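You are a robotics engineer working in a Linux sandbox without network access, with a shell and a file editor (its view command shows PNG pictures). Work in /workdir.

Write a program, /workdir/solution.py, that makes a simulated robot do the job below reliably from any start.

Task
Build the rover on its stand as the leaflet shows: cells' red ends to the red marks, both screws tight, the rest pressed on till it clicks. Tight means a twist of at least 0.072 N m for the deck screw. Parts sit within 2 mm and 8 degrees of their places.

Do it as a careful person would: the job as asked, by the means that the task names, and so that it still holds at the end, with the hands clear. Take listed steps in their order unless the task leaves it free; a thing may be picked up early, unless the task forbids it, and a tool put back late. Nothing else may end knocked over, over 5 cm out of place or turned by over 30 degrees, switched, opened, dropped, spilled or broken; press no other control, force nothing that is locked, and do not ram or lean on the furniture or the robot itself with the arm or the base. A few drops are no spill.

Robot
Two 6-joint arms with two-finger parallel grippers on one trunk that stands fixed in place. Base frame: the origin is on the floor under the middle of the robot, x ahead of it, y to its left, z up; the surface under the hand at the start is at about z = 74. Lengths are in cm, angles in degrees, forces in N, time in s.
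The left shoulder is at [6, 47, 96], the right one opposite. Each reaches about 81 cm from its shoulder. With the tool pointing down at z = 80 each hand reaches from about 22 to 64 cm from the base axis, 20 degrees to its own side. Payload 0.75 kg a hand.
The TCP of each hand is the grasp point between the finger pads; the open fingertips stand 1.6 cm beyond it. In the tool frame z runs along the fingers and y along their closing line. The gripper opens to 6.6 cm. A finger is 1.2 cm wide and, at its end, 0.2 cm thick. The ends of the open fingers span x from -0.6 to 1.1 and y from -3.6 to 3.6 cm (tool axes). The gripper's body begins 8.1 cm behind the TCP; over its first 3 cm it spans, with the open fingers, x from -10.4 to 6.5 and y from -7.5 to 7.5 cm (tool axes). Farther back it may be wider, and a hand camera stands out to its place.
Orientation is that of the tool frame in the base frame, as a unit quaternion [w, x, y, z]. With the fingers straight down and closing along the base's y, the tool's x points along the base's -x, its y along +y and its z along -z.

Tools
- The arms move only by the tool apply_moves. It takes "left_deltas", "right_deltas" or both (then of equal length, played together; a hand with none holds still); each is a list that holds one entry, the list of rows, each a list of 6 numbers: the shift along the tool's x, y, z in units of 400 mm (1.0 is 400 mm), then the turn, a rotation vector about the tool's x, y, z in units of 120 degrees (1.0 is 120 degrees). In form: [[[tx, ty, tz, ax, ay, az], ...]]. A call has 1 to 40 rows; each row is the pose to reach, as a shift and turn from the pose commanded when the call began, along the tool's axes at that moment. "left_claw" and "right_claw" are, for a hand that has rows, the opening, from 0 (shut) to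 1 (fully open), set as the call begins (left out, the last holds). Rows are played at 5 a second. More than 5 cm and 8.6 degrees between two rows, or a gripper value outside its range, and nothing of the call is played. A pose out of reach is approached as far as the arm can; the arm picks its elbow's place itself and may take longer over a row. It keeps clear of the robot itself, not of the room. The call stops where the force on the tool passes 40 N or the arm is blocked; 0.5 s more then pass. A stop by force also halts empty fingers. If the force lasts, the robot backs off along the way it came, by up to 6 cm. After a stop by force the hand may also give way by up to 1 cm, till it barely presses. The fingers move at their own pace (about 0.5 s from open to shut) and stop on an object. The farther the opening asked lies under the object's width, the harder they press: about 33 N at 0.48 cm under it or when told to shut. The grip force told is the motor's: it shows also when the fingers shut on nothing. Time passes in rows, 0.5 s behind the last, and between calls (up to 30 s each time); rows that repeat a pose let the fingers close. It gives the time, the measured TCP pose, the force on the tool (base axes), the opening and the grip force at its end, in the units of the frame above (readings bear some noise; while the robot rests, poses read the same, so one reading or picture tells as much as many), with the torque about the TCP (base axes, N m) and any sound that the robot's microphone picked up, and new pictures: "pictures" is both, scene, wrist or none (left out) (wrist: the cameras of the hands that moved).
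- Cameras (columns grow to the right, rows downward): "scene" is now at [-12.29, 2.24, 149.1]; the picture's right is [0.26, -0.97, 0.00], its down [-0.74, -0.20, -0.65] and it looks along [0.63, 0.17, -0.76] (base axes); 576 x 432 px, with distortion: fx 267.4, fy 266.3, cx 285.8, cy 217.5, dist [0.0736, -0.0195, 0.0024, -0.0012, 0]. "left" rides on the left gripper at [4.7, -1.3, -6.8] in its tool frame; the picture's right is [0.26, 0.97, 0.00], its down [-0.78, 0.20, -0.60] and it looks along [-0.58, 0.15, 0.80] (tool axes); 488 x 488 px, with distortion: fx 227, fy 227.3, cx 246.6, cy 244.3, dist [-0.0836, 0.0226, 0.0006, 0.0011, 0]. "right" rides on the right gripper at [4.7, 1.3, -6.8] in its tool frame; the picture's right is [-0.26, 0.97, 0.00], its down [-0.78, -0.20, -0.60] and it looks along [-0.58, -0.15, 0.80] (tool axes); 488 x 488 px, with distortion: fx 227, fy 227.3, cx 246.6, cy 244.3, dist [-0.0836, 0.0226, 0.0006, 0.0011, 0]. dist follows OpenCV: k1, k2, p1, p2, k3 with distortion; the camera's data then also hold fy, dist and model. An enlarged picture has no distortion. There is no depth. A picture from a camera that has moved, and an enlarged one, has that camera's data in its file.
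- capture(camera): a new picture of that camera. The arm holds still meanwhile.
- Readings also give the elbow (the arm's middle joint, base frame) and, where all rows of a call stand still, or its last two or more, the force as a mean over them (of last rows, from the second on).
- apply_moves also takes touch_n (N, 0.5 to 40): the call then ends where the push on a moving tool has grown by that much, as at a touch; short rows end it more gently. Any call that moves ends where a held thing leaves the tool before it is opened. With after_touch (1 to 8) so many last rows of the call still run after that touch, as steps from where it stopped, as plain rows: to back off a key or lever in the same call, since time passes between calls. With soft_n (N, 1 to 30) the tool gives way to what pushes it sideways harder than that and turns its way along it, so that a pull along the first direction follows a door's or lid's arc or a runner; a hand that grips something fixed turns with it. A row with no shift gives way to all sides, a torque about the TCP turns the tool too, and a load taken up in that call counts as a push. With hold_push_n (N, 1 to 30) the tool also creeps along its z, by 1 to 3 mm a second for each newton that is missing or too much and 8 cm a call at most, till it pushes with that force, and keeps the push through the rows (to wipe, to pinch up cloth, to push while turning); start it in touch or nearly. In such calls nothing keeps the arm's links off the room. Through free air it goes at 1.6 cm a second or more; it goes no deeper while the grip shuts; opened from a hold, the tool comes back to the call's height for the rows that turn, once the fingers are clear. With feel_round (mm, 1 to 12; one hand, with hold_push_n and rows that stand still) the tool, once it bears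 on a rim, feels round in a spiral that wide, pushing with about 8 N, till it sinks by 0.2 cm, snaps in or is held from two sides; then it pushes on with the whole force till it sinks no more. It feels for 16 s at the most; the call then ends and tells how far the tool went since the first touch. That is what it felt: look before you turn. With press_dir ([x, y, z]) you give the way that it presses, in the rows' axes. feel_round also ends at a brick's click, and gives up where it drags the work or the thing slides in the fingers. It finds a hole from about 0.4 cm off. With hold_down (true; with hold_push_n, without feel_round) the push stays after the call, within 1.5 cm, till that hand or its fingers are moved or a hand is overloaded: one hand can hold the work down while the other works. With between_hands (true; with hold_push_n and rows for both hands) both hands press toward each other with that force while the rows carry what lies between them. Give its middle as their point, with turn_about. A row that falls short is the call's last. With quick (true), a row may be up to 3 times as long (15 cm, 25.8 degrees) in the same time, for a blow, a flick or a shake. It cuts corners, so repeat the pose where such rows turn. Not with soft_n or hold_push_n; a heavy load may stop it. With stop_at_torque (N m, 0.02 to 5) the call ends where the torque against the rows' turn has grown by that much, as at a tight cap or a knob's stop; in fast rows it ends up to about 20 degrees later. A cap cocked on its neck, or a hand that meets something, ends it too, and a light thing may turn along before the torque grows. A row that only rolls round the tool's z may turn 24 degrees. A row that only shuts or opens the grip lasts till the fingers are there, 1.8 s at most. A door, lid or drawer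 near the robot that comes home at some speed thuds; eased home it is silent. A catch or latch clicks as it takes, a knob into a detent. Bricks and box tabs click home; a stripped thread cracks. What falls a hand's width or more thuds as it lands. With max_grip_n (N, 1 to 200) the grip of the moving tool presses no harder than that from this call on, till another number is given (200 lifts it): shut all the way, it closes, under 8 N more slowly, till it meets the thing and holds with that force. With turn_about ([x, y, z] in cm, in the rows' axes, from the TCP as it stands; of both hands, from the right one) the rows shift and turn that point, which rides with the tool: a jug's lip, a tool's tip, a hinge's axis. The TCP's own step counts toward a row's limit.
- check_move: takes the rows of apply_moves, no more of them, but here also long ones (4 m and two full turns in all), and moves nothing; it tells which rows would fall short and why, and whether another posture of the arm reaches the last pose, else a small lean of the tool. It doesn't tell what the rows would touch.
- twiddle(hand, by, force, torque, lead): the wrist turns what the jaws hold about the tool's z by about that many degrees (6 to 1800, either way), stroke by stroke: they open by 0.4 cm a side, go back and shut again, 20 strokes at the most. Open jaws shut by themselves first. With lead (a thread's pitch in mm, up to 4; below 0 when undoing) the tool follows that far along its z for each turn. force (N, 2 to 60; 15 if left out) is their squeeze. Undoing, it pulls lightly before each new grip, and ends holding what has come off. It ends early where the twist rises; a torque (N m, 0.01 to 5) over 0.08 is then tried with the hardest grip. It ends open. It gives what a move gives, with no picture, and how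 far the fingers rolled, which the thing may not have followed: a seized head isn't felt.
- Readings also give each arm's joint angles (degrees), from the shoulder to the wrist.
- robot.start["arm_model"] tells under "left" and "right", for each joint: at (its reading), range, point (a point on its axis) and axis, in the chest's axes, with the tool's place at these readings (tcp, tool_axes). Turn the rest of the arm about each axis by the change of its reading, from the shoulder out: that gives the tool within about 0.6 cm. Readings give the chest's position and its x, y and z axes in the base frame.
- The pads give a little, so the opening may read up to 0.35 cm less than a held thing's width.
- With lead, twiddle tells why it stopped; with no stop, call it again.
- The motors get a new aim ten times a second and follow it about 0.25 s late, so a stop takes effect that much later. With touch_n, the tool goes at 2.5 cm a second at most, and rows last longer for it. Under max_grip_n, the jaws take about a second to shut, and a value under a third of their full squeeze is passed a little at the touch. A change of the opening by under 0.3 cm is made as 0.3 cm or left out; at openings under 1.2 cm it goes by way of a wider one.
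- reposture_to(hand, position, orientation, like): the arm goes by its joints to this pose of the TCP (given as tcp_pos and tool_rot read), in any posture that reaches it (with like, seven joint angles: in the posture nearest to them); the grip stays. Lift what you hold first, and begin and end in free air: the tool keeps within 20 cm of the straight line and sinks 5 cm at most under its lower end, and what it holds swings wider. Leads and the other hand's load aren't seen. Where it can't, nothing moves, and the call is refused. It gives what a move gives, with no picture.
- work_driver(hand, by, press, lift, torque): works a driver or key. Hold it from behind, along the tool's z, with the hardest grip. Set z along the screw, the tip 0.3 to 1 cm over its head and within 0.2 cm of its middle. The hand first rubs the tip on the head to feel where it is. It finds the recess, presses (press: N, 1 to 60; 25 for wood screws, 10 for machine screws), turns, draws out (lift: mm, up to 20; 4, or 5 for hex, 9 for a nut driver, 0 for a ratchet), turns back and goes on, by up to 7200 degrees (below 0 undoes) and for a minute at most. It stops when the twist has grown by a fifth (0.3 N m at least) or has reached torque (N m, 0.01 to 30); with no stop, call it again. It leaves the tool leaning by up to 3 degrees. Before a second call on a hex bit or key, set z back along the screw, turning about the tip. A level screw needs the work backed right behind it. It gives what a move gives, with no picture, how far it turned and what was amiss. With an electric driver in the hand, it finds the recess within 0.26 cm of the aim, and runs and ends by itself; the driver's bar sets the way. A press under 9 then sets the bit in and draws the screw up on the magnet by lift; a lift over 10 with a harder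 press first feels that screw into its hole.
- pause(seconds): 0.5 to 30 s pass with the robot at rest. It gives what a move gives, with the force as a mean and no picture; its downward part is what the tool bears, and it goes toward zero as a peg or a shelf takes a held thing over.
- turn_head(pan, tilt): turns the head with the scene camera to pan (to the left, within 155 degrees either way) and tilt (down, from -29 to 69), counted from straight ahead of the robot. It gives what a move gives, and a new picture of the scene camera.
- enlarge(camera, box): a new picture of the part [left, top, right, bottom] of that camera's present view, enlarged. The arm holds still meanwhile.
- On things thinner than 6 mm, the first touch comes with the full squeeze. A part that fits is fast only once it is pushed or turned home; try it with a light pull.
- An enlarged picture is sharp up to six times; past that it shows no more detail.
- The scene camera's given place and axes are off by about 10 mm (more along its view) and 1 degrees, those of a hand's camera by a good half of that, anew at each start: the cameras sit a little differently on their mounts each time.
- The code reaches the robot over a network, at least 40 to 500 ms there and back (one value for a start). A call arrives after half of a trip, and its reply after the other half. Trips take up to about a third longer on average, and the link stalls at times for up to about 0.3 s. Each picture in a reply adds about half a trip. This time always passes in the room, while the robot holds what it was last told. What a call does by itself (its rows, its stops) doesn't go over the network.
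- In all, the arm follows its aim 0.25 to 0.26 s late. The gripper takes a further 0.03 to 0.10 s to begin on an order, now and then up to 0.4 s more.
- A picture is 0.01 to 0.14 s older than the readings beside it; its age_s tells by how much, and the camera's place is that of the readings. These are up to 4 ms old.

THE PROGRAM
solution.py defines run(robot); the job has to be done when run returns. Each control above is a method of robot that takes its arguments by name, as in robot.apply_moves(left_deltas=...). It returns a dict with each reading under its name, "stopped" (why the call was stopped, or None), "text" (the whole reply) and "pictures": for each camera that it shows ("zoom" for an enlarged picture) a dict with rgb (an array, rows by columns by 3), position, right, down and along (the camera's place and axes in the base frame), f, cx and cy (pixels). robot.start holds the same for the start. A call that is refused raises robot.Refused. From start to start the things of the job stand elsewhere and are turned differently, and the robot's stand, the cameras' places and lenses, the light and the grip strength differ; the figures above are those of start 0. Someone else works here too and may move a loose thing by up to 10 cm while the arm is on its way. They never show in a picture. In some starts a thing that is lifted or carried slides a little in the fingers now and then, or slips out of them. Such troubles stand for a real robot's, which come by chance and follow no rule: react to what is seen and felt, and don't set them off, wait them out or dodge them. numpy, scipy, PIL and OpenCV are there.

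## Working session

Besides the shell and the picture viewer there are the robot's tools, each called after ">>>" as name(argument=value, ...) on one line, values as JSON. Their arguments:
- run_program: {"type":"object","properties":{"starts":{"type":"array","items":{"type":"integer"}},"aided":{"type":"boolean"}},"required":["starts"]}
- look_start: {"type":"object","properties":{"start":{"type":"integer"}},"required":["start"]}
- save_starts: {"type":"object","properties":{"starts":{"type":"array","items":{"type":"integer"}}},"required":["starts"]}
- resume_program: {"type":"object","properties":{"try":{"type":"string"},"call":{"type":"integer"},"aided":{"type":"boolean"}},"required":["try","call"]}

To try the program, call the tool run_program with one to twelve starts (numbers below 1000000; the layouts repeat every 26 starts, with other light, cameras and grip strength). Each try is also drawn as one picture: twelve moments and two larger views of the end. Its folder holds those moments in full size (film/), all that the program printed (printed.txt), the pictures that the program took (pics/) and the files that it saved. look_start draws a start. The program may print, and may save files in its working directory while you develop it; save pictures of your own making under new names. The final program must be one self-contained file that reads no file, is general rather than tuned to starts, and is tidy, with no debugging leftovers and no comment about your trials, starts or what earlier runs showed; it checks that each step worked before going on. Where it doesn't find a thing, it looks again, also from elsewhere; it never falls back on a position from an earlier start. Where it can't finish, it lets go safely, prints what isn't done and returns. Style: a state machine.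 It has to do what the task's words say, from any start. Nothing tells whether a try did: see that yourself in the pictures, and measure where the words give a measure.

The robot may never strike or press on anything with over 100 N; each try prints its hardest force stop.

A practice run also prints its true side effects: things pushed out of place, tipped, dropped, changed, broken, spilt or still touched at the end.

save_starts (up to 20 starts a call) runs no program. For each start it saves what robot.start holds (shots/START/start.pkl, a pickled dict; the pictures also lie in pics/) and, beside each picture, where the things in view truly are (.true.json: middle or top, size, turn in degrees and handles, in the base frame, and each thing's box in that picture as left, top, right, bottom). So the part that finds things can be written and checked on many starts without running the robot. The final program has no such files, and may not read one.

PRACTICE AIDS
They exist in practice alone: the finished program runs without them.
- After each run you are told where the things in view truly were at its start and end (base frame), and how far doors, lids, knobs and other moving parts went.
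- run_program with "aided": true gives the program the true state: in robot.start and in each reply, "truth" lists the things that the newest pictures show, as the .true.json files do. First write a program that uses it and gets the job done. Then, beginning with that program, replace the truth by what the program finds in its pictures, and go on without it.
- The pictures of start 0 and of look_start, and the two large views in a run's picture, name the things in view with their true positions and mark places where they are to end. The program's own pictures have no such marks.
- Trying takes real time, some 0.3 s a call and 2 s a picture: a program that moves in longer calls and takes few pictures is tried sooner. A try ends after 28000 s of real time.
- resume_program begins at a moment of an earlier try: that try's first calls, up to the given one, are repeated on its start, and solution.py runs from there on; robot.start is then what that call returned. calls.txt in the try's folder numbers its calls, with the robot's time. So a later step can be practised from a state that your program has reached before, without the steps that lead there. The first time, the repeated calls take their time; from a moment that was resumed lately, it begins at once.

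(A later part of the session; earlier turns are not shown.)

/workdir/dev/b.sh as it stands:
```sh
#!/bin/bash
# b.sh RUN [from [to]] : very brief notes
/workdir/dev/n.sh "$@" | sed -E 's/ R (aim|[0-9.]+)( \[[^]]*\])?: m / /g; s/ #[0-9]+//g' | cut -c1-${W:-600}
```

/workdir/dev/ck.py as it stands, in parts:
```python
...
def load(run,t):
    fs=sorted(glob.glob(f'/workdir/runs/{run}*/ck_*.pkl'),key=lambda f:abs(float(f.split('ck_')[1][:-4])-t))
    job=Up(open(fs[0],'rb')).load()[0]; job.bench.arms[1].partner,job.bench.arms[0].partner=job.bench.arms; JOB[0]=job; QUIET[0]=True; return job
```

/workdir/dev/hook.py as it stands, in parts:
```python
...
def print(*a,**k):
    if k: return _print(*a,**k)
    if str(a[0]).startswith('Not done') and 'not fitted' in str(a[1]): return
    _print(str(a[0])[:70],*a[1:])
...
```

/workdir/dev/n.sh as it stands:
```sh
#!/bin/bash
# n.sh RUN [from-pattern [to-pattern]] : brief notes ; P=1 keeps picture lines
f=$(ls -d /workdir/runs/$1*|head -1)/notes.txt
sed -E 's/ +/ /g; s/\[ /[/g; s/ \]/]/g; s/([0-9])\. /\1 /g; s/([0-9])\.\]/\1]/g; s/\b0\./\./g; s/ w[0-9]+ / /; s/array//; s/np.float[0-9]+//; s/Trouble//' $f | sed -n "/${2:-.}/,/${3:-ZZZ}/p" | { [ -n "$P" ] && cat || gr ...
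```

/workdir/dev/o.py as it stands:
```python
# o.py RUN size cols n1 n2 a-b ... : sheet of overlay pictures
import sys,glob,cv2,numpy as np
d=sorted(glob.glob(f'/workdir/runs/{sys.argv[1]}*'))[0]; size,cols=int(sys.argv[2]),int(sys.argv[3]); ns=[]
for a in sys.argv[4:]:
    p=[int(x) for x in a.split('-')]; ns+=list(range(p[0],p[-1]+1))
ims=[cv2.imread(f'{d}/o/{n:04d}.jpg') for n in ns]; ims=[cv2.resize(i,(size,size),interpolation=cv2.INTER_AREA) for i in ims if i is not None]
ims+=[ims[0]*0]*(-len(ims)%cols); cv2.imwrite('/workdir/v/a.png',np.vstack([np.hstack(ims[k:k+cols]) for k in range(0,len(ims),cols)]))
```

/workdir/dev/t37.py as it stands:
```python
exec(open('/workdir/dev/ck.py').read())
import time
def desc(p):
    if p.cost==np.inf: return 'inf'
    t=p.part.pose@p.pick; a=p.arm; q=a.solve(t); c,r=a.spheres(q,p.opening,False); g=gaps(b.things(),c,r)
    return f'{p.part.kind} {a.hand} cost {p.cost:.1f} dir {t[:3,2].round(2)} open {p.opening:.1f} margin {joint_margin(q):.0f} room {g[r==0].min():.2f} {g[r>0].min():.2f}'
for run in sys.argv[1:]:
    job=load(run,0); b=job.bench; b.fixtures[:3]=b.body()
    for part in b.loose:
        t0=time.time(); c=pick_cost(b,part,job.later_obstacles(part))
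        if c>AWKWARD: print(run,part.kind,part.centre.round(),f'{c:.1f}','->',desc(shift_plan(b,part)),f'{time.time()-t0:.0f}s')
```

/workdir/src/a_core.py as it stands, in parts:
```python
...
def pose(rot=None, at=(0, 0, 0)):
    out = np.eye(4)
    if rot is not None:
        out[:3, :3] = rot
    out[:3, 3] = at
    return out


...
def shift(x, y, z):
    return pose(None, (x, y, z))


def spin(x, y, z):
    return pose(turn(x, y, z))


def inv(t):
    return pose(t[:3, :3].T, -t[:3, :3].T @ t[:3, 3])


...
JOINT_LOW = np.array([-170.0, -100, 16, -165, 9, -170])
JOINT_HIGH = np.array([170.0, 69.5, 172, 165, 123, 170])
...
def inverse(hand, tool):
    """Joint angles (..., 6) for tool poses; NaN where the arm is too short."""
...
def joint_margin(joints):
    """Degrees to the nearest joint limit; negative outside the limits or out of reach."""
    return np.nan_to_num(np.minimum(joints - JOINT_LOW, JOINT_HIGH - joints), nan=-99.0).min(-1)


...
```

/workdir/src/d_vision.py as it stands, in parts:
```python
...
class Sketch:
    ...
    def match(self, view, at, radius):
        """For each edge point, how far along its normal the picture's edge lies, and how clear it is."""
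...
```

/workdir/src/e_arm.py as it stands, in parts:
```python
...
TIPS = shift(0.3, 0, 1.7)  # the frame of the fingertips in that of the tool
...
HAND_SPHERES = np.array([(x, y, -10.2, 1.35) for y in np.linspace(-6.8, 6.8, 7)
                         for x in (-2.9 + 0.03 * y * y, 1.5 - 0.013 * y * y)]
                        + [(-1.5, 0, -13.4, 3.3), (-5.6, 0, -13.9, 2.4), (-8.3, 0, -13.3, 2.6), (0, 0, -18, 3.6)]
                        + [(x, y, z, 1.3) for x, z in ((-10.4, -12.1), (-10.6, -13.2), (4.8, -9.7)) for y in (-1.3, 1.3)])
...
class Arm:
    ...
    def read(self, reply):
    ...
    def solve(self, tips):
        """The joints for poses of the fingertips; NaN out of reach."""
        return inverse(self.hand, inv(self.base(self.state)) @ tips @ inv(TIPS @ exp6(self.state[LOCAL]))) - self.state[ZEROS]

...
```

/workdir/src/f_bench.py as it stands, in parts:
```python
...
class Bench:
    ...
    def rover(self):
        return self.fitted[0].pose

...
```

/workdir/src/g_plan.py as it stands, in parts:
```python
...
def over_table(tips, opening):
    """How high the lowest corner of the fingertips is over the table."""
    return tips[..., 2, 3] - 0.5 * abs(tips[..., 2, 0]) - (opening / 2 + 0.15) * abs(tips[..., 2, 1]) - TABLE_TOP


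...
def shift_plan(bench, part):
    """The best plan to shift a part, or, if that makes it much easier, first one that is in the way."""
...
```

View /workdir/v/a.png

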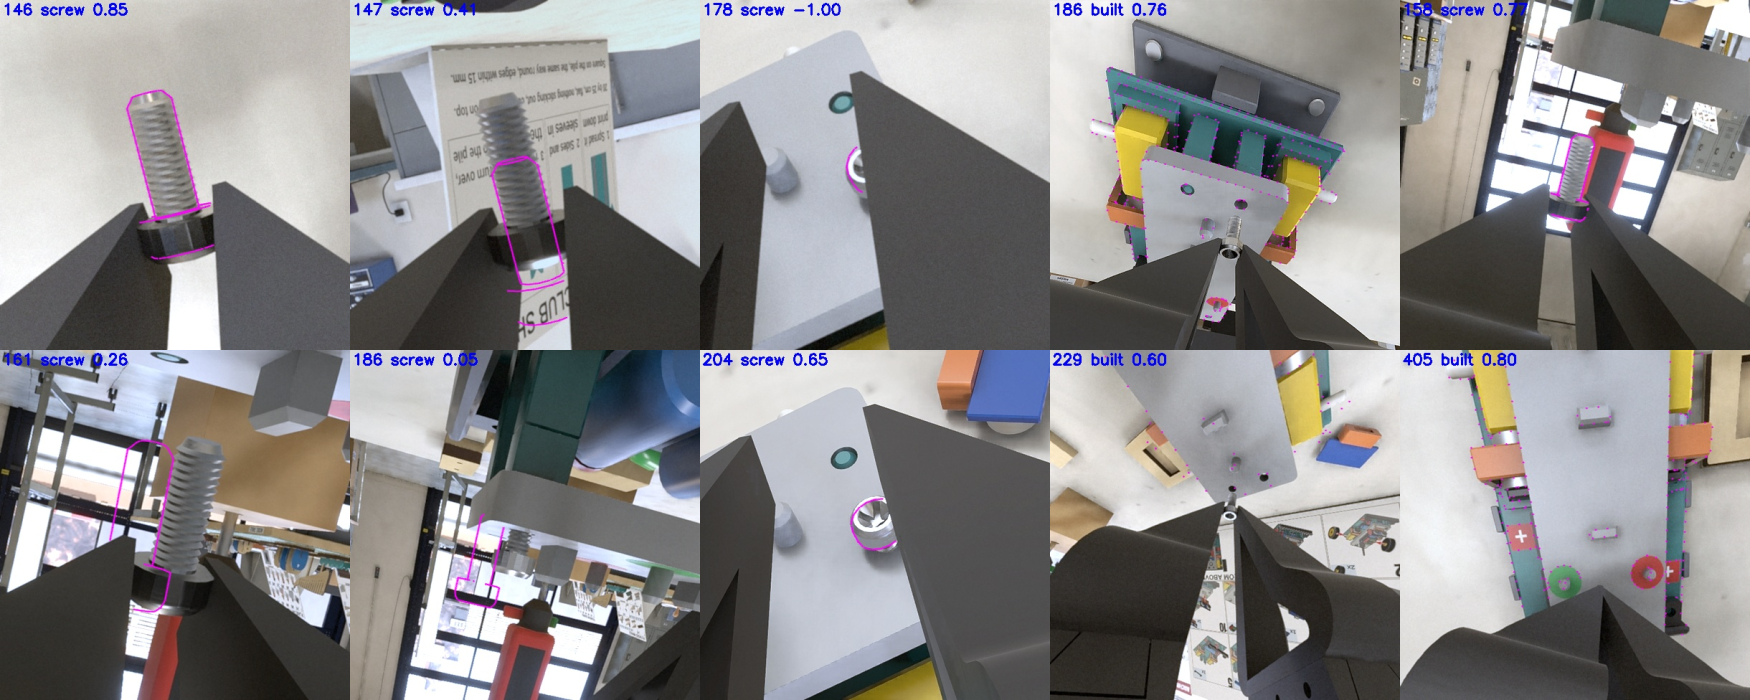

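```bash
cd /workdir && for r in 041_start0 041_start2; do echo "== $r"; W=650 dev/b.sh $r | grep 'wheel\|antenna\|dome' | sed -E 's/; > [0-9]+ heard: / /g; s/R stir0\.([0-9]+): m/s\1/g' | head -9; done | cut -c1-650; sed -n 1280,1299p runs/041_start2/notes.txt | cut -c1-110
```

```text
== 041_start0
pick t2458 antenna left cost 5.1 antenna tilt 41>50 w1.57 at [36 50 75];insert t2486 antenna; hold 22 [3.97 -3.77 .32] 40; [-1 2 113] .1; [-4 2 76] .3; s07 [-2 4 76] .2; s13 [-1 -1 75] .3; s19 [-7 -10 74] .4; [2 0 114] .1; [-1 0 75] .2; s07 [-3 1 76] .3; s13 [-8 -8 75] .3; s19 [-7 -12 74] .3; [-7 -3 111] .2; [2 13 76] .3; s07 [-12 12 77] .4; s13 [-7 8 77] .4; s19 [-9 1 76] .2; [8 1 102] .2; [13 5 76] .4; s07 [13 5 76] .4; s13 [14 2 75] .3; s19 [8 -14 72] .2; [-2 -5 121] .3; [-4 3 76] .4; s07 [-10 -6 78] .4; R stir0
pick t2788 antenna left cost 2.9 antenna tilt 20>20 w1.57 at [24 -9 77];insert t2810 antenna; hold 22 [3.97 -3.64 .32] 40; [-6 -5 91] .3; [5 -2 32] .0; [5 -4 6] .3 snap; [5 -4 -3] .4 snap; check True ((.83), ([-0 , -.06, -.11, -4.14, -.59, -.89]));CK1263;
pick t2864 red dome right cost 13.0 red dome tilt 41>50 w1.3 at [54 -14 75];insert t2897 red dome; [0 3 97] .3; [-15 15 41] .3; [-21 15 38] .9; s07 [2 -9 -17] .7; [5 -8 -11] .1; [5 -7 -19] .3; [5 -7 -21] .3 snap; [4 -4 -32] .3 snap; check True ((.77), ([.11, -.01, -.25, .31, -3.48, -2.07]));CK1291;
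pick t2926 green dome right cost 10.3 direct False green dome tilt 21>21 w1.3 at [51 -23 75];CK1310;
pick t2970 green dome left cost 4.4 green dome tilt 31>60 w1.3 at [33 -9 75];insert t3005 green dome; [8 -1 117] .3; [8 1 27] .6; [10 -3 -3] .2; [12 -3 -25] .2 snap; [11 -3 -36] .5 snap; check True ((.84), ([-.06, .01, -.2 , .65, 2.28, -.2]));CK1340;
pick t3031 wheel left cost .4 wheel tilt 12>10 w5.2 at [49 25 77];insert t3074 wheel; hold 15 [4.68 -2.17 .16] 40; > 1353 right hand out of reach, approached as far as the arm can: row 30 (row 30: the arm would meet the other arm; short by 1.3 ; !! ('the right arm did not get where it was sent');insert t3098 wheel; hold 15 [4.68 -2.17 .16] 40; [151 10 16] .3; [72 1 1] .4; [5 -7 2] .2; [-3 -3 2] .3 snap; [-24 2 -1] .6 snap; check True ((.63), ([.15, .05, .22, -.16, 4.04, -.16]));CK1384;
pick t3157 wheel left cost 2.6 wheel tilt 14>31 w5.2 at [49 -1 77];insert t3183 wheel; hold 22 [-.44 .32 7.03] 28; [-144 0 7] .2; [-79 -3 -1] .4; [0 3 1] .1; [10 14 -1] .5; [19 21 -4] .9; [32 31 -4] 1.2 snap; [38 32 -7] 3.0 snap; check True ((.82), ([0 , .08, .09, 1.39, -4.4 , .1]));CK1423;finish t3244 ;
== 041_start2
pick t132 motor right cost .8 direct False wheel tilt 25>25 wNone at [53 -5 77];CK103;
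pick t3728 antenna left cost 8.3 antenna tilt 41>50 w1.57 at [35 41 75];insert t3753 antenna; hold 22 [3.97 -3.76 .32] 40; [1 -8 91] .2; [11 19 79] 1.1; s07 [-5 17 78] .4; s13 [0 -3 38] .4; [2 -2 47] .8; [7 4 7] .4; [10 6 2] .2 snap; [9 6 -7] .4 snap; check True ((.7), ([-.07, .04, .03, .63, 2.29, 2.54]));CK1883;
pick t3816 red dome left cost 9.9 direct False red dome tilt 12>12 w1.3 at [36 7 75];CK1899;
pick t3852 red dome right cost 4.4 red dome tilt 31>60 w1.3 at [31 9 75];insert t3884 red dome; [-4 9 91] .3; [-2 1 37] .1; [-1 -6 -18] .3; [0 -3 -19] .4 snap; [-3 -5 -28] .1 snap; check True ((.82), ([.05, -0 , -.24, .29, -2.21, -3.36]));CK1930;
pick t3909 green dome right cost 18.0 direct False green dome tilt 38>7 w2.0 at [73 -28 75];CK1951;
pick t3954 green dome left cost 4.4 green dome tilt 31>60 w1.3 at [31 1 75];insert t3981 green dome; [10 11 115] .4; [1 -5 11] .3; [2 -2 -17] .3 snap; [3 -2 -28] .3 snap; check True ((.85), ([-.07, -.02, -.16, -.38, 1.98, -.26]));CK1978;
pick t4004 wheel right cost .3 wheel tilt 22>25 w5.2 at [34 -26 76];insert t4039 wheel; hold 16 [-.21 -2.51 4.1] 14; [138 0 1] .3; [71 1 -10] .3; [7 13 1] .1; [0 11 11] .1; [-13 18 12] .6 snap; [-25 22 20] 1.0 snap; check True ((.68), ([.08, .05, -.12, -3.8 , 3.07, .12]));CK2019;
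pick t4091 wheel left cost .1 wheel tilt 10>10 w5.2 at [58 19 77]; !! ("the left arm can't reach");CK2025;
pick t4107 wheel left cost .1 wheel tilt 20>20 w5.2 at [58 20 77]; !! ("the left arm can't reach");CK2032;
   #567 wheel 0.85 sh0.93 [ 0.03  0.   -0.01  0.83 -1.27 -0.24] n1 r0.8 0.1s
   #568 wheel 0.84 sh0.93 [-0.01  0.01  0.01 -0.21  2.18  0.01] n1 r0.8 0.1s
carry t4134 w2291 wheel
   #569 wheel 0.87 sh0.89 [-0.01 -0.05  0.03  0.04  1.48 -0.08] n7 r0.9 0.2s
   #570 wheel 0.88 sh0.89 [-0.   -0.    0.   -0.15  1.06 -0.07] n7 r0.9 0.2s
insert t4137 w2293 wheel
   #571 built 0.70 sh0.33 [-0.01  0.17  0.08 -0.62 -0.08  0.52] n7 r0.7 0.5s
  hold 22 [-0.14  0.67  7.03] 28
   #572 built 0.76 sh0.51 [-0.12  0.01 -0.02  0.05 -0.58 -0.12] n7 r0.8 0.4s
   #573 built 0.73 sh0.21 [ 0.03  0.04  0.03 -0.81 -0.05  0.02] n7 r0.7 0.4s
 R aim [0 0 0]: m [-135    1    5] 0.2 F [-8  3  2]  #573
 R 0.65: m [-72  -8  -4] 0.2 F [-10   6   3]  #573
 R 0: m [-1 -5  2] 0.1 F [-4  5 -4]  #573
 R 8: m [ 3 -3  8] 0.3 F [ 4  7 -3]  #573
 R 13: m [ 6 -5 12] 0.2 F [ 6  9 -3]  #573
 R 16: m [13 -4 21] 0.3 F [ 0 12 -4]  #573
   > 2061 apply_moves heard: pop
check t4178 w2321 wheel
   #574 built 0.63 sh0.15 [ 0.05 -0.02  0.15 -0.92 -0.09 -0.24] n7 r0.7 0.4s
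   #575 built 0.63 sh0.15 [ 0.05 -0.01  0.16 -0.99  0.01 -0.34] n25 r0.7 1.0s
```

```bash
cd /workdir && sed -n 36,56p runs/041_start1/notes.txt | cut -c1-150; P=1 dev/n.sh 041_start1 'pick t23' | tail -n 5 | cut -c1-420; grep -n "pick t" runs/041_start1/notes.txt | tail -6 | cut -c1-150
```

```text
   #34 wheel 0.85 sh0.91 [-0.33  0.09  0.3  -0.5   1.02 -0.24] n51 r2.5 0.2s
   #35 red dome 0.75 sh1.00 [ 0.08  0.05 -0.11 -0.5   0.54 -2.48] n26 r2.5 0.5s
   #36 screw 0.75 sh1.00 [ 0.15 -0.01 -0.23 -0.45  1.82 -6.09] n27 r2.5 0.9s
   #37 clip 0.93 sh1.00 [0.03 0.01 0.01 0.35 0.51 0.51] n97 r2.5 0.2s
CK call 86
choose t128 w75 motor
pick t128 w112 motor right cost 11.5 direct False red dome tilt 33>33 wNone at [61. -5. 75.]
   #38 red dome 0.79 sh0.98 [-0.1   0.05 -0.15 -0.2  -0.43 -0.46] n1 r0.8 0.1s
   #39 red dome 0.80 sh1.00 [-0.01  0.06 -0.09 -0.22 -0.4   0.1 ] n1 r0.8 0.1s
  !! Trouble("the grip on the red dome is 0.0 cm wide, which doesn't fit")
recover t168 w119 motor
CK call 95
choose t172 w120 motor
   #40 red dome -1.00 sh0.00 [0. 0. 0. 0. 0. 0.] n26 r2.5 0.1s
hunt t175 w121 motor
   #41 red dome 0.79 sh0.96 [   0.46   -0.2    -0.25    0.23   -2.94 -169.49] n25 r1.3 0.1s
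   #42 red dome 0.81 sh1.00 [   0.01    0.18   -0.31    0.8    -0.31 -176.08] n26 r2.5 0.3s
CK call 101
choose t180 w123 motor
pick t180 w128 motor right cost 0.2 direct True motor tilt 10>10 w1.87 at [ 43. -20.  75.]
   #43 motor 0.77 sh1.00 [-0.09 -0.02 -0.07 -0.15  0.34  0.18] n1 r0.8 0.1s

pick t2318 red dome right cost 1.3 direct False red dome tilt 25>25 wNone at [43 -11 77]; #387 red dome .58 sh0.76 [.06 .42 .07 16.65 7.37 8.16] n1 r0.8 .1s; #388 red dome .59 sh0.74 [-.13 -0 -.43 7.58 9.2 5.65] n1 r0.8 .1s; !! ("the grip on the red dome is .0 cm wide, which doesn't fit");CK1110; #389 red dome .64 sh0.75 [.18 -.04 .31 8.92 -.61 -5.62] n1 r2.5 .1s;
pick t2376 red dome right cost 1.6 direct False red dome tilt 46>46 wNone at [43 -10 77]; #390 red dome .57 sh0.78 [-.02 -.02 .32 10.71 .15 -6.19] n1 r0.8 .1s; #391 red dome .57 sh0.79 [-.03 -0 -.1 10.05 2.69 -3.25] n1 r0.8 .1s; > 1117 stopped in row 8 (right hand): the force on the tool passed its limit at 49 N (the readings are from after the stop); the ; !! ('the right arm was stopped: stopped in row 8 (right hand
pick t2418 red dome right cost 16.5 direct False red dome tilt 29>41 w1.3 at [43 -10 77]; #392 red dome .48 sh0.83 [.18 -.27 .63 3.9 14.29 -5.94] n1 r0.8 .1s; !! ('the red dome is not where it was');CK1123; #393 red dome .64 sh0.82 [.03 0 .76 -2.64 -8.68 1.98] n1 r2.5 .1s;
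pick t2434 red dome right cost 13.7 direct False red dome tilt 25>41 w1.3 at [43 -10 78]; #394 red dome .56 sh0.97 [.08 -.16 .1 4.09 -21.96 4.38] n1 r0.8 .1s; #395 red dome .76 sh0.77 [-.29 .16 -.62 6.54 -3.53 -.76] n1 r0.8 .1s; !! ("the grip on the red dome is .0 cm wide, which doesn't fit");CK1138;finish t2463 red dome;
621:pick t1928 w1171 antenna left cost 11.6 direct True antenna tilt 21>70 w0.55 at [45.  2. 75.]
741:pick t2298 w1361 red dome right cost 24.8 direct False red dome tilt 33>50 w1.3 at [ 43. -11.  78.]
747:pick t2318 w1409 red dome right cost 1.3 direct False red dome tilt 25>25 wNone at [ 43. -11.  77.]
755:pick t2376 w1473 red dome right cost 1.6 direct False red dome tilt 46>46 wNone at [ 43. -10.  77.]
763:pick t2418 w1492 red dome right cost 16.5 direct False red dome tilt 29>41 w1.3 at [ 43. -10.  77.]
770:pick t2434 w1504 red dome right cost 13.7 direct False red dome tilt 25>41 w1.3 at [ 43. -10.  78.]
```

```bash
cd /workdir && python3 dev/o.py 041_start1 400 4 38-41; cat dev/ck.py dev/t38.py; sed -n 88,96p runs/041_start1/calls.txt | cut -c1-120
```

```text
# exec'd helper: load a checkpoint offline
import os,sys,glob
_cwd=os.getcwd(); os.makedirs('/tmp/w',exist_ok=True); os.chdir('/tmp/w')
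exec(''.join(open(f).read() for f in sorted(glob.glob('/workdir/src/*.py')))+open('/workdir/dev/hook.py').read())
os.chdir(_cwd); print=_print
def load(run,t):
    fs=sorted(glob.glob(f'/workdir/runs/{run}*/ck_*.pkl'),key=lambda f:abs(float(f.split('ck_')[1][:-4])-t))
    job=Up(open(fs[0],'rb')).load()[0]; job.bench.arms[1].partner,job.bench.arms[0].partner=job.bench.arms; JOB[0]=job; QUIET[0]=True; return job
exec(open('/workdir/dev/t37.py').read().split('for run in')[0])
for run in sys.argv[1:]:
    job=load(run,0); b=job.bench; b.fixtures[:3]=b.body()
    for part in list(b.loose):
        for k in range(4):
            t0=time.time(); c=pick_cost(b,part,job.later_obstacles(part))
            if c<=AWKWARD: break
            p=shift_plan(b,part); print(run,part.kind,part.centre.round(),f'{c:.1f}','->',desc(p),p.part.centre.round(),f'{time.time()-t0:.0f}s')
            if p.cost+2>=c: break
            p.part.pose=laid(p.part.kind,p.goal); p.part.shifts+=1
88 161.6 s enlarge
89 163.9 s apply_moves
90 164.0 s enlarge
91 166.3 s apply_moves
92 167.9 s apply_moves
93 168.7 s reposture_to
94 169.8 s apply_moves
95 172.2 s apply_moves
96 174.7 s apply_moves
```

View /workdir/v/a.png

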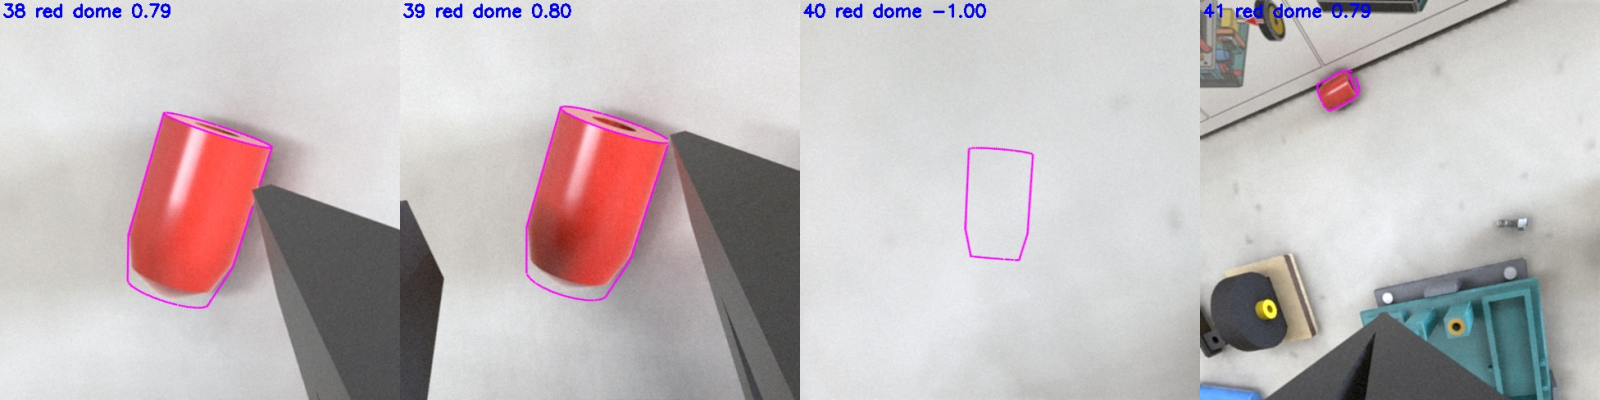

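```bash
cd /workdir && cat > dev/t39.py <<'E'
exec(open('/workdir/dev/ck.py').read())
job=load('041_start1',128); b=job.bench
part=[p for p in b.loose if p.kind=='red dome'][0]
print(part.centre, part.pose[:3,2], b.rover[:3,3])
p=shift_plan(b,part); t=p.part.pose@p.pick
print(p.arm.hand,p.cost,p.opening,p.part.kind); print(t.round(2)); print('rel',(t[:3,3]-part.centre).round(2), 'y.axis',t[:3,1]@part.pose[:3,2], 'over',over_table(t,p.opening), p.arm.solve(t).round(), joint_margin(p.arm.solve(t)))
E
python3 dev/t39.py; grep -h "dome 0.[789]" runs/041_start0/notes.txt | cut -c1-60 | head -20 | awk '{printf "%s %s %s; ",$1,$2,$4}'
```

```text
[60.8  -4.75 74.65] [-0.95  0.3   0.  ] [47.2  -6.38 76.8 ]
right 11.514425940991217 2.699385977191409 red dome
[[ 0.87  0.25  0.42 61.1 ]
 [ 0.1  -0.93  0.35 -4.68]
 [ 0.48 -0.26 -0.84 74.71]
 [ 0.    0.    0.    1.  ]]
rel [0.3  0.06 0.06] y.axis -0.5156128490285571 over 0.07077999464966922 [  37.   67.   41.    2.   41. -156.] 2.059329673230053
#35 red 0.83; #36 green 0.77; #383 red 0.89; #384 red 0.87; #385 red 0.80; #386 red 0.84; #390 red 0.77; #391 green 0.79; #392 green 0.81; #395 green 0.72; #396 green 0.72; #397 green 0.83; #398 green 0.85; #399 green 0.85; #400 green 0.89; #401 green 0.89; #405 green 0.84; 
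```

```bash
cd /workdir && sed -n '/^# ----.*\(arm\|kinem\)/,$p' src/a_core.py | head -90; python3 - <<'E'
import pickle
s=pickle.load(open('shots/0/start.pkl','rb'))
for j in s['arm_model']['right']['joints'] if 'joints' in s['arm_model']['right'] else s['arm_model']['right']: print(j)
E
```

```text
# ---------------------------------------------------------------- kinematics

SHOULDER = {"left": np.array([6.0, 47.0, 96.0]), "right": np.array([6.0, -47.0, 96.0])}
MIRROR = {"left": np.array([-1.0, 1, 1, -1, 1, -1]), "right": np.ones(6)}
UPPER_ARM, FOREARM, HAND_LENGTH = np.array([5.955, 0, 30.0]), 30.0, 19.97
JOINT_LOW = np.array([-170.0, -100, 16, -165, 9, -170])
JOINT_HIGH = np.array([170.0, 69.5, 172, 165, 123, 170])


def axis_turns(axis, degrees):
    """Rotation matrices about y (axis 1) or z (axis 2) for an array of angles."""
    c, s = np.cos(np.radians(degrees)), np.sin(np.radians(degrees))
    i, j = (axis + 1) % 3, (axis + 2) % 3
    out = np.zeros(c.shape + (3, 3))
    out[..., axis, axis] = 1
    out[..., i, i] = out[..., j, j] = c
    out[..., j, i], out[..., i, j] = s, -s
    return out


def links(hand, joints):
    """Elbow, wrist, the forearm's axes and the tool's pose for joint angles (..., 6)."""
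    q = np.asarray(joints, float) * MIRROR[hand]
    upper = axis_turns(2, q[..., 0]) @ axis_turns(1, q[..., 1])
    elbow = SHOULDER[hand] + upper @ UPPER_ARM
    fore = upper @ axis_turns(1, q[..., 2]) @ axis_turns(2, q[..., 3])
    wrist = elbow + fore[..., 2] * FOREARM
    tool = np.zeros(q.shape[:-1] + (4, 4))
    tool[..., :3, :3] = fore @ axis_turns(1, q[..., 4]) @ axis_turns(2, q[..., 5])
    tool[..., :3, 3] = wrist + tool[..., :3, 2] * HAND_LENGTH
    tool[..., 3, 3] = 1
    return elbow, wrist, fore, tool


def forward(hand, joints):
    return links(hand, joints)[3]


def inverse(hand, tool):
    """Joint angles (..., 6) for tool poses; NaN where the arm is too short."""
    rot = tool[..., :3, :3]
    w = tool[..., :3, 3] - rot[..., 2] * HAND_LENGTH - SHOULDER[hand]
    radius, upper = np.hypot(w[..., 0], w[..., 1]), norm(UPPER_ARM)
    cos = (radius ** 2 + w[..., 2] ** 2 - upper ** 2 - FOREARM ** 2) / (2 * upper * FOREARM)
    bend = np.arccos(np.where(abs(cos) <= 1, cos, np.nan))
    lean = np.arctan2(radius, w[..., 2]) - np.arctan2(FOREARM * np.sin(bend), upper + FOREARM * np.cos(bend))
    waist, kink = np.arctan2(w[..., 1], w[..., 0]), np.arctan2(UPPER_ARM[0], UPPER_ARM[2])
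    fore = axis_turns(2, np.degrees(waist)) @ axis_turns(1, np.degrees(lean + bend))
    m = np.swapaxes(fore, -1, -2) @ rot
    q = [waist, lean - kink, bend + kink, np.arctan2(m[..., 1, 2], m[..., 0, 2]),
         np.arccos(np.clip(m[..., 2, 2], -1, 1)), np.arctan2(m[..., 2, 1], -m[..., 2, 0])]
    return np.degrees(np.stack(q, -1)) * MIRROR[hand]


def joint_margin(joints):
    """Degrees to the nearest joint limit; negative outside the limits or out of reach."""
    return np.nan_to_num(np.minimum(joints - JOINT_LOW, JOINT_HIGH - joints), nan=-99.0).min(-1)


def joint_torques(hand, joints, point, force):
    """The torques (N m) with which the joints give a force (N) at a point of the tool's frame."""
    elbow, wrist, fore, tool = links(hand, joints)
    waist = np.radians(joints[..., 0] * MIRROR[hand][0])
    across = np.stack([-np.sin(waist), np.cos(waist), 0 * waist], -1)
    at = tool[..., :3, :3] @ point + tool[..., :3, 3]
    axes = (EZ, across, across, fore[..., 2], fore[..., 1], tool[..., :3, 2])
    pivots = (SHOULDER[hand], SHOULDER[hand], elbow, wrist, wrist, wrist)
    return np.stack([(a * np.cross(at - p, force)).sum(-1) for a, p in zip(axes, pivots)], -1) * MIRROR[hand] / 100


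def rates(function, values, point, indices=None):
    """How a pose, seen at one of its points, steps with each of the values that it depends on."""
    now, out = function(values), np.zeros((6, len(values)))
    for k in range(len(values)) if indices is None else indices:
        out[:, k] = step_to(now, function(values + 0.01 * (np.arange(len(values)) == k)), point) / 0.01
    return out


def path_lengths(poses, shift_unit, turn_unit):
    """The lengths of the steps between poses, counted in the larger of their shifts and turns."""
    shifts = np.linalg.norm(np.diff(poses[:, :3, 3], axis=0), axis=1)
    cos = (np.einsum("nij,nij->n", poses[1:, :3, :3], poses[:-1, :3, :3]) - 1) / 2
    return np.maximum(shifts / shift_unit, np.degrees(np.arccos(np.clip(cos, -1, 1))) / turn_unit)
at
range
point
axis
slides
tcp
tool_axes
```

```bash
cd /workdir && python3 - <<'E'
import pickle
s=pickle.load(open('shots/0/start.pkl','rb'))
m=s['arm_model']['right']; print(m['range'],m['at'])
E
cat > dev/t40.py <<'E'
exec(open('/workdir/dev/ck.py').read())
# max horizontal reach of the fingertips at table level, by tilt, with the camera side down
for tilt in range(0,75,10):
  out=[]
  for roll in (0,90,180):
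    r=np.arange(50,85,.25); t=np.array([shift(6+x,-47,74.4)@spin(0,180-tilt,0)@spin(0,0,roll) for x in r])
    q=inverse('right',t@inv(TIPS)); m=np.nan_to_num(np.minimum(q-JOINT_LOW,JOINT_HIGH-q),nan=-99)[:,[1,2,4]]
    ok=m.min(1)>0; k=np.nonzero(ok)[0].max() if ok.any() else 0
    body=(t[k,2,:3]@HAND_SPHERES[:,:3].T-HAND_SPHERES[:,3]).min()+.4
    out.append(f'{r[k]:.1f} q{q[k,[1,2,4]].round()} body {body:.1f}')
  print(tilt,*out,sep=' | ')
E
python3 dev/t40.py
```

```text
[[-175.0, 175.0], [-104.0, 70.0], [0.0, 0.0], [2.0, 178.0], [-175.0, 175.0], [-105.0, 126.0], [-175.0, 175.0]] [61.62, 23.9, 0.0, 63.6, 0.04, 93.24, 61.51]
0 | 59.2 q[68. 32. 79.] body 8.8 | 59.8 q[69. 30. 80.] body 8.8 | 60.0 q[69. 31. 80.] body 8.8
10 | 63.0 q[68. 33. 69.] body 7.8 | 63.2 q[68. 33. 69.] body 7.9 | 63.8 q[69. 31. 70.] body 8.6
20 | 66.5 q[69. 34. 57.] body 6.6 | 66.8 q[68. 34. 57.] body 6.3 | 67.0 q[68. 35. 57.] body 6.9
30 | 69.8 q[69. 35. 45.] body 5.1 | 69.8 q[68. 38. 44.] body 4.5 | 70.0 q[69. 38. 44.] body 4.4
40 | 72.2 q[69. 40. 31.] body 3.4 | 72.2 q[69. 41. 30.] body 2.5 | 72.5 q[69. 41. 30.] body 1.7
50 | 73.8 q[69. 46. 15.] body 1.7 | 74.0 q[69. 45. 15.] body 0.4 | 74.0 q[69. 46. 14.] body -1.1
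60 | 71.2 q[63. 67.  9.] body -0.2 | 71.5 q[63. 66.  9.] body -1.7 | 71.8 q[64. 65.  9.] body -3.9
70 | 73.8 q[69. 60. 19.] body -2.1 | 73.5 q[69. 61. 20.] body -3.9 | 73.5 q[69. 61. 20.] body -6.5
```

```bash
cd /workdir && python3 - <<'E'
import re,collections
for s in (0,1):
    L=open(f'runs/041_start{s}/notes.txt').read().split('\n'); W=collections.Counter(); T=collections.Counter(); last=None; loc=0;n=0
    for l in L:
        m=re.match(r'(\w+) t(\d+) w(\d+)',l)
        if m:
            if last: W[last[0]]+=int(m[3])-last[2]; T[last[0]]+=int(m[2])-last[1]
            last=(m[1],int(m[2]),int(m[3]))
        m=re.match(r'   #.* ([\d.]+)s$',l)
        if m: loc+=float(m[1]); n+=1
    print(last,dict(W),'locate',round(loc),n); print(dict(T))
E
sed -n '/^class Sketch/,/^def seeds/p' src/d_vision.py
```

```text
('finish', 3244, 1925) {'survey': 22, 'calibrate': 57, 'choose': 234, 'pick': 315, 'carry': 156, 'insert': 746, 'check': 59, 'set_down': 137, 'recover': 24, 'reseat': 17, 'take_driver': 14, 'drive': 125, 'return_driver': 19} locate 147 429
{'survey': 11, 'calibrate': 146, 'choose': 13, 'pick': 1079, 'carry': 149, 'insert': 1079, 'check': 127, 'set_down': 303, 'recover': 64, 'reseat': 28, 'take_driver': 36, 'drive': 167, 'return_driver': 42}
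('finish', 2463, 1516) {'survey': 24, 'calibrate': 51, 'choose': 300, 'pick': 204, 'recover': 19, 'hunt': 139, 'carry': 121, 'insert': 429, 'check': 48, 'set_down': 43, 'take_driver': 17, 'drive': 103, 'return_driver': 18} locate 153 395
{'survey': 10, 'calibrate': 118, 'choose': 10, 'pick': 761, 'recover': 60, 'hunt': 284, 'carry': 146, 'insert': 658, 'check': 84, 'set_down': 120, 'take_driver': 28, 'drive': 149, 'return_driver': 35}
class Sketch:
    """What a view should show of a shape at a pose: points on its edges and on its faces."""

    def __init__(self, view, shape, t, edges=150, faces=200):
        local = inv(view.eye) @ t
        a, b = shape.points[shape.ends[:, 0]], shape.points[shape.ends[:, 1]]
        facing = np.einsum("ekj,ej->ek", shape.normals, inv(local)[:3, 3] - a) > 0
        drawn = (facing[:, 0] != facing[:, 1]) | (shape.sharp & facing[:, 0])
        a, b = a[drawn], b[drawn]
        pa, pb = apply(local, a), apply(local, b)
        ua, ub = view.flat(pa), view.flat(pb)
        length = np.linalg.norm(ub - ua, axis=1) * (np.minimum(pa[:, 2], pb[:, 2]) > 1) + 1e-6
        length = np.minimum(length, view.size.max())
        total = np.cumsum(length)
        marks = np.arange(1, max(total[-1], 2), max(2.0, total[-1] / (2.5 * edges)))
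        k = np.minimum(np.searchsorted(total, marks), len(total) - 1)
        points = b[k] + (a[k] - b[k]) * ((total[k] - marks) / length[k])[:, None]
        seen = apply(local, points)
        at, normal = view.flat(seen), unit((ub - ua)[k])[:, ::-1] * [1, -1]
        corners = np.clip(view.flat(apply(local, shape.points)), 0, view.size - 1)
        low, high = corners.min(0), corners.max(0)
        spots = low + (high - low) * (np.arange(faces)[:, None] * [0.754878, 0.569840] % 1)
        n = len(at)
        near, _, colour, face = cast([(shape, local)],
                                     view.rays(np.vstack([at, at - 1.2 * normal, at + 1.2 * normal, spots])))
        depth, sides, across = near[:3 * n].reshape(3, n), colour[n:3 * n].reshape(2, n), face[n:3 * n].reshape(2, n, 3)
        real = (depth[0] * (seen[:, 2] - 0.03) < 1) & (sides.max(0) >= 0) & (
            (sides[0] != sides[1]) | ((across[0] * across[1]).sum(1) < 0.85)
            | (abs(depth[1] - depth[2]) * seen[:, 2] ** 2 > 0.25 + 4 * seen[:, 2] / view.focal))
        front, behind = view.covering(at)
        keep = real & view.within(at, 3) & (front * (seen[:, 2] - 0.25) < 1)
        keep &= (sides.min(0) >= 0) | (behind != BLACK) | (sides.max(0) != BLACK)
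        flip = sides[0] < 0
        normal[flip], sides[:, flip] = -normal[flip], sides[::-1, flip]
        self.share = keep.sum() / max(real.sum(), 1)
        self.points, self.at, self.normal = points[keep], at[keep], normal[keep]
        self.inner, self.outer, self.behind = sides[0, keep], sides[1, keep], behind[keep]
        keep = (colour[3 * n:] >= 0) & (view.covering(spots)[0] < near[3 * n:])
        self.spots, self.colours = spots[keep], colour[3 * n:][keep]
        weights = np.bincount(self.colours)[self.colours] ** -0.5
        self.weights = weights / max(weights.sum(), 1e-9)

    def slide(self, windows):
        """The best score, and its shift, as the sketch slides over the windows of a view's layers."""
        if len(self.at) < 8 or len(self.spots) < 4:
            return -9.0, np.zeros(2)
        radius = windows.shape[-1] // 2
        rim = (self.outer < 0) & (self.behind != self.inner) & (self.inner != SHINY)
        way = np.round(np.arctan2(self.normal[:, 1], self.normal[:, 0]) / np.pi * DIRECTIONS).astype(int) % DIRECTIONS
        at = np.round(np.vstack([self.at, self.spots, (self.at + 2.5 * self.normal)[rim]])).astype(int)
        layer = np.r_[len(COLOURS) + way, self.colours, self.inner[rim]]
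        weight = np.r_[np.full(len(way), 1 / len(way)), self.weights, np.full(rim.sum(), -0.6 / max(rim.sum(), 1))]
        at = np.clip(at, 0, np.array(windows.shape[2:0:-1]) - 1)
        score = np.tensordot(np.float32(weight), windows[layer, at[:, 1], at[:, 0]], 1)
        best = np.unravel_index(score.argmax(), score.shape)
        return float(score[best]), np.array(best[::-1], float) - radius

    def match(self, view, at, radius):
        """For each edge point, how far along its normal the picture's edge lies, and how clear it is."""
        steps = np.arange(-radius - 3, radius + 3.01, 0.5)
        line = at[:, None] + self.normal[:, None] * steps[:, None]
        side = 1.2 * self.normal[:, None, ::-1] * [1, -1]
        profile = sum(cv2.remap(view.smooth, np.float32(line + k * side), None, cv2.INTER_CUBIC,
                                borderMode=cv2.BORDER_REPLICATE) for k in (-1, 0, 1)) / 3
        slope = np.linalg.norm(profile[:, 2:] - profile[:, :-2], axis=2)[:, 4:-4]
        hsv = tones(profile ** 2 - 0.05)
        inner, outer = (likeness(hsv, np.maximum(c, 0)[:, None]) for c in (self.inner, self.outer))
        lead = inner - outer * (self.outer >= 0)[:, None]
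        agree = np.where((self.inner == self.outer)[:, None], np.minimum(inner[:, 2:-10], inner[:, 10:-2]),
                         ramp(lead[:, 2:-10] - lead[:, 10:-2]))
        peak = (slope[:, 1:-1] >= slope[:, :-2]) & (slope[:, 1:-1] >= slope[:, 2:])
        score = peak * np.minimum(slope[:, 1:-1], 0.08) ** 0.7 * (0.4 + agree) * np.exp(-(steps[6:-6] / radius) ** 2)
        k, rows = score.argmax(1), np.arange(len(at))
        before, top, after = (slope[rows, k + d] for d in range(3))
        offset = steps[6:-6][k] + 0.25 * np.clip((before - after) / np.minimum(before - 2 * top + after, -1e-6), -1, 1)
        return offset, ramp((top - 0.008) / 0.03) * (score.max(1) > 0)


class Fit:
    """A pose found in a view, with a score from 0 to 1 and the information about a step at the shape's centre."""

    def __init__(self, t, score, on_edges, surprise, information, share):
        self.pose, self.score, self.on_edges, self.surprise = t, score - surprise, on_edges, surprise
        self.information, self.share = information, share


def pixel_rates(view, points, centre):
    """How the pixels of points move with a step about a centre: (n, 2, 6)."""
    seen = apply(inv(view.eye), points)
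    out = np.zeros((len(seen), 2, 3))
    out[:, 0, 0] = out[:, 1, 1] = 1
    out[:, :, 2] = -seen[:, :2] / seen[:, 2:]
    out = (out * (view.focal / seen[:, 2, None, None])) @ view.eye[:3, :3].T
    return np.concatenate([out, np.radians(np.cross((points - centre)[:, None], out))], axis=2)


def refine(view, shape, t, expected, prior, radii, edges):
    """Draws a pose onto the picture's edges; the prior is the information about the expected pose."""
    for radius in radii:
        sketch = Sketch(view, shape, t, edges)
        if len(sketch.at) < 10 or not len(sketch.spots):
            return None
        for _ in range(4):
            centre, points = apply(t, shape.centre), apply(t, sketch.points)
            offset, clear = sketch.match(view, view.pixels(points), radius)
            slopes = np.einsum("nk,nkj->nj", sketch.normal, pixel_rates(view, points, centre))
            pull, step = prior @ step_to(t, expected, shape.centre), np.zeros(6)
            for width in (radius, radius / 1.5, radius / 2, radius / 2):
                weight = clear / (1 + ((offset - slopes @ step) / width) ** 2) ** 2 * 3 / radius
                information = slopes.T @ (slopes * weight[:, None])
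                step = np.linalg.solve(information + prior, slopes.T @ (weight * offset) + pull)
            t = nudged(t, centre, step)
            if np.std(slopes @ step) < 0.06:
                break
    counts = np.where(sketch.inner == sketch.outer, 0.4, 1.0)
    on_edges = np.average(np.sqrt(clear) * np.exp(-((offset - slopes @ step) / 1.2) ** 2), weights=counts)
    in_colour = sketch.weights @ view.shows(sketch.spots, sketch.colours)
    rim = (sketch.outer < 0) & (sketch.behind < 0) & (sketch.inner != SHINY)
    beyond = (sketch.at + (2 + 0.2 * view.scale(centre)) * sketch.normal)[rim]
    spill = view.shows(beyond, sketch.inner[rim]).sum() / (rim.sum() + 10)
    away = step_to(t, expected, shape.centre)
    return Fit(t, np.sqrt(on_edges * in_colour) - 0.5 * spill, on_edges, 0.006 * away @ prior @ away, information / 10, sketch.share)


def locate(view, shape, guesses, reach, spread, others=(), tries=3, sampled=False):
    """The best fit of a shape within a reach (cm) of some guessed poses, or None.

    The spread is the uncertainty of a guess: six deviations, or their covariance.
    Sampled guesses are only points to start from: the first is the one that is expected."""
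    spread = np.diag(np.square(spread)) if np.ndim(spread) == 1 else spread
    prior, centre = np.linalg.inv(spread), apply(guesses[0], shape.centre)
    scale = view.scale(centre)
    corners = np.vstack([view.pixels(apply(t, shape.points[::3])) for t in guesses])
    low, high = corners.min(0) - (reach + 0.3) * scale - 6, corners.max(0) + (reach + 0.3) * scale + 6
    finest = min(1.0, max(45.0, 90 / shape.radius) / scale)
    shrink = min(finest, max(7.0, 22 / shape.radius, 7 / reach) / scale)
    sizes = np.geomspace(shrink, finest, int(np.log2(finest / shrink) + 1.8))
    if view.patch(low, high, shrink) is None:
        return None
    if glitters := GLITTER in shape.colours:
        finest = min(finest, 60 / scale)
        fine = view.patch(low, high, finest).painted(scale * finest)
        levels = [fine.patch((0, 0), fine.size, size) for size in (min(shrink / finest, 1), 1)]
    else:
        levels = [view.patch(low, high, size) for size in sizes]
    coarse = levels[0]
    coarse.cover(others)
    radius = int(np.ceil(reach * scale * shrink))
    windows = sliding_window_view(coarse.layers(radius), (2 * radius + 1,) * 2, axis=(1, 2))
    edges = int(np.clip(12 * len(shape.planes), 100, 500))
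    slides = [Sketch(coarse, shape, t, edges // 2).slide(windows) for t in guesses]
    fits = []
    for k in np.argsort([-score for score, _ in slides])[:tries]:
        if slides[k][0] < max(0.25, 0.8 * max(score for score, _ in slides)):
            break
        centre = apply(guesses[k], shape.centre)
        slopes = pixel_rates(coarse, centre[None], centre)[0]
        t = nudged(guesses[k], centre, spread @ slopes.T @ np.linalg.solve(slopes @ spread @ slopes.T, slides[k][1]))
        expected = guesses[0] if sampled else guesses[k]
        fits.append((refine(coarse, shape, t, expected, prior, (3, 1.5), edges), expected))
    for guess in guesses[:tries // 2] if sampled else ():
        fits.append((refine(coarse, shape, guess, guesses[0], prior, (2, 1.5), edges), guesses[0]))
    for level in levels[1:]:
        level.cover(others)
        best = max((fit.score for fit, _ in fits if fit), default=0)
        fits = [(refine(level, shape, fit.pose, expected, prior, (3, 1.5), 2 * edges), expected)
                for fit, expected in fits if fit and fit.score > best - 0.1 - 0.2 * glitters]
    if glitters and scale > 25:
        plain = view.patch(low, high, finest)
        plain.cover(others)
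        fits = [(screw_fit(plain, levels[1], nudged(fit.pose, fit.pose[:3, 3], step), expected, prior), expected)
                for fit, expected in fits if fit for step in SCREW_STEPS]
    return max((fit for fit, _ in fits if fit), key=lambda fit: fit.score, default=None)


def screw_fit(plain, painted, t, expected, prior):
    """Draws a screw's pose onto the edges of a close view; it should also match the patch that glitters there."""
    scale = plain.scale(t[:3, 3])
    fit = refine(plain, SHAPES["plain screw"], t, expected, prior, (0.1 * scale, 3, 2), 200)
    if fit:
        sketch = Sketch(plain, SHAPES["screw"], fit.pose)
        beyond = (sketch.at + 0.3 * scale * sketch.normal)[sketch.outer < 0]
        spill = painted.shows(beyond, GLITTER).sum() / (len(beyond) + 10)
        fit.score = np.sqrt(fit.on_edges * sketch.weights @ painted.shows(sketch.spots, GLITTER)) - spill - fit.surprise
    return fit


def seeds(view, colour, size, height, others, allowed, count, on_top=False):
```

```bash
cd /workdir && sed -n 327,333p runs/041_start3/notes.txt | cut -c1-420; sed -n 1263,1269p runs/041_start2/notes.txt | cut -c1-140; python3 - <<'E'
import numpy as np,re
np.set_printoptions(suppress=True,precision=1,linewidth=200)
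T=np.loadtxt('/workdir/runs/041_start3/torque.txt')
d=abs(T[:,1:7]-T[:,7:13]).max(1); k=np.nonzero(d>4.5)[0]
for i in k[-40:]:
    if T[i,0]==0 and d[i]>6: print(i,T[i,:13])
E
```

```text
 P 24 [ 7 10 -5] F [-5 -1 30] 
   > 563 apply_moves stopped in row 2 (right hand): the force on the tool passed its limit at 41 N (the readings are from after the stop); the commanded pose is now the measured one
  !! Trouble('the right arm was stopped: stopped in row 2 (right hand): the force on the tool passed its limit at 41 N (the readings are from after the stop); the commanded pose is now the measured one')
recover t1487 w800 bumper
  !! Trouble('the left arm did not get where it was sent')
recover t1497 w803 bumper
CK call 571
  check True (np.float64(0.68), array([ 0.08,  0.05, -0.12, -3.8 ,  3.07,  0.12]))
CK call 2019
choose t4091 w2276 wheel
pick t4091 w2278 wheel left cost 0.1 direct True wheel tilt 10>10 w5.2 at [58. 19. 77.]
   #564 wheel 0.65 sh0.94 [-0.37  0.2   0.52 -1.73 20.78 -0.48] n1 r0.8 0.1s
  !! Trouble("the left arm can't reach")
recover t4103 w2281 wheel
```

```bash
cd /workdir && cat > dev/t41.py <<'E'
import re,sys,glob,collections
S=collections.defaultdict(list)
for pat in sys.argv[1:]:
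  for d in sorted(glob.glob(f'/workdir/runs/{pat}*')):
    kind=None; seq=[]; aims=0
    for l in open(d+'/notes.txt'):
        m=re.match(r'(\w+) t\d+ w\d+ ?(.*)',l)
        if m:
            if kind: S[kind].append(f'{aims}:'+(''.join(seq[-1:]) or '-')+('' if snapped else '!'))
            kind=m[2].strip() if m[1] in('insert','poke') else None; seq=[]; aims=0; snapped=kind in('motor','cell','deck','screw'); last=None
            if kind and m[1]=='poke': kind+=' poke'
        if kind:
            if ' R aim' in l: aims+=1
            m=re.match(r' [RP] (\d+)[: ]',l)
            if m and not snapped:
                snapped='snap' in l; seq.append(m[1]+('r' if m[1]==last else '')); last=m[1]
for k,v in S.items(): print(k,' '.join(v))
E
python3 dev/t41.py 038 041
```

```text
motor 2:- 1:- 1:- 16:- 2:- 0:- 0:- 0:- 0:- 0:- 0:- 0:- 1:- 0:- 0:- 0:- 0:- 0:- 0:- 0:- 0:- 0:- 0:- 1:- 1:- 1:- 1:- 1:- 1:- 1:- 1:- 1:- 1:-
clip 1:13 1:13 1:13 2:13 1:13 1:8 1:8 1:8 2:13 2:13 1:13 1:13 1:8 1:13
cell 1:- 1:- 1:- 1:- 1:- 1:- 1:- 1:- 1:- 1:- 1:- 1:- 1:- 1:-
bumper 3:16r 4:27! 16:0r! 2:16r 1:20r 3:16r 8:0r! 1:24r! 1:27! 1:24r! 1:20r! 1:20! 0:-! 1:20r! 1:0! 0:-!
deck 1:- 1:- 1:- 1:- 1:-
screw 1:- 1:- 1:- 1:- 1:- 2:- 1:- 0:- 2:- 1:- 1:- 2:- 1:- 1:- 0:- 0:- 0:- 0:- 1:-
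controller 1:16 2:16r 1:16 1:13 1:16
shield 3:13 1:8 1:13 1:13 1:13
sonar 1:13 1:8 1:13 1:13 1:13
antenna 16:-! 2:8 5:8 8:-! 1:8 1:13 1:13
red dome 3:8 3:27r! 1:16 1:13
green dome 3:27r! 2:13 1:13 1:8
red dome poke 0:8
wheel 11:16r 4:16 0:-! 1:13 1:16r 1:16 1:16! 1:16! 1:16! 1:16! 1:0! 1:0! 1:0! 1:0!
bumper poke 0:24r! 0:24! 0:27!
```

```bash
cd /workdir && python3 - <<'E'
import cv2,numpy as np,re
L=[(0,384),(0,385),(0,386),(0,390),(0,398),(0,400),(0,401),(0,405)]
t=open('runs/041_start0/notes.txt').read(); L+=[(0,int(n)) for n in re.findall(r'#(\d+) antenna',t)[3:6:2]]
ims=[cv2.resize(cv2.imread(f'runs/041_start{s}/o/{n:04d}.jpg'),(350,350),interpolation=cv2.INTER_AREA) for s,n in L]
cv2.imwrite('v/a.png',np.vstack([np.hstack(ims[:5]),np.hstack(ims[5:])]))
E
```

```text
(no output)
```

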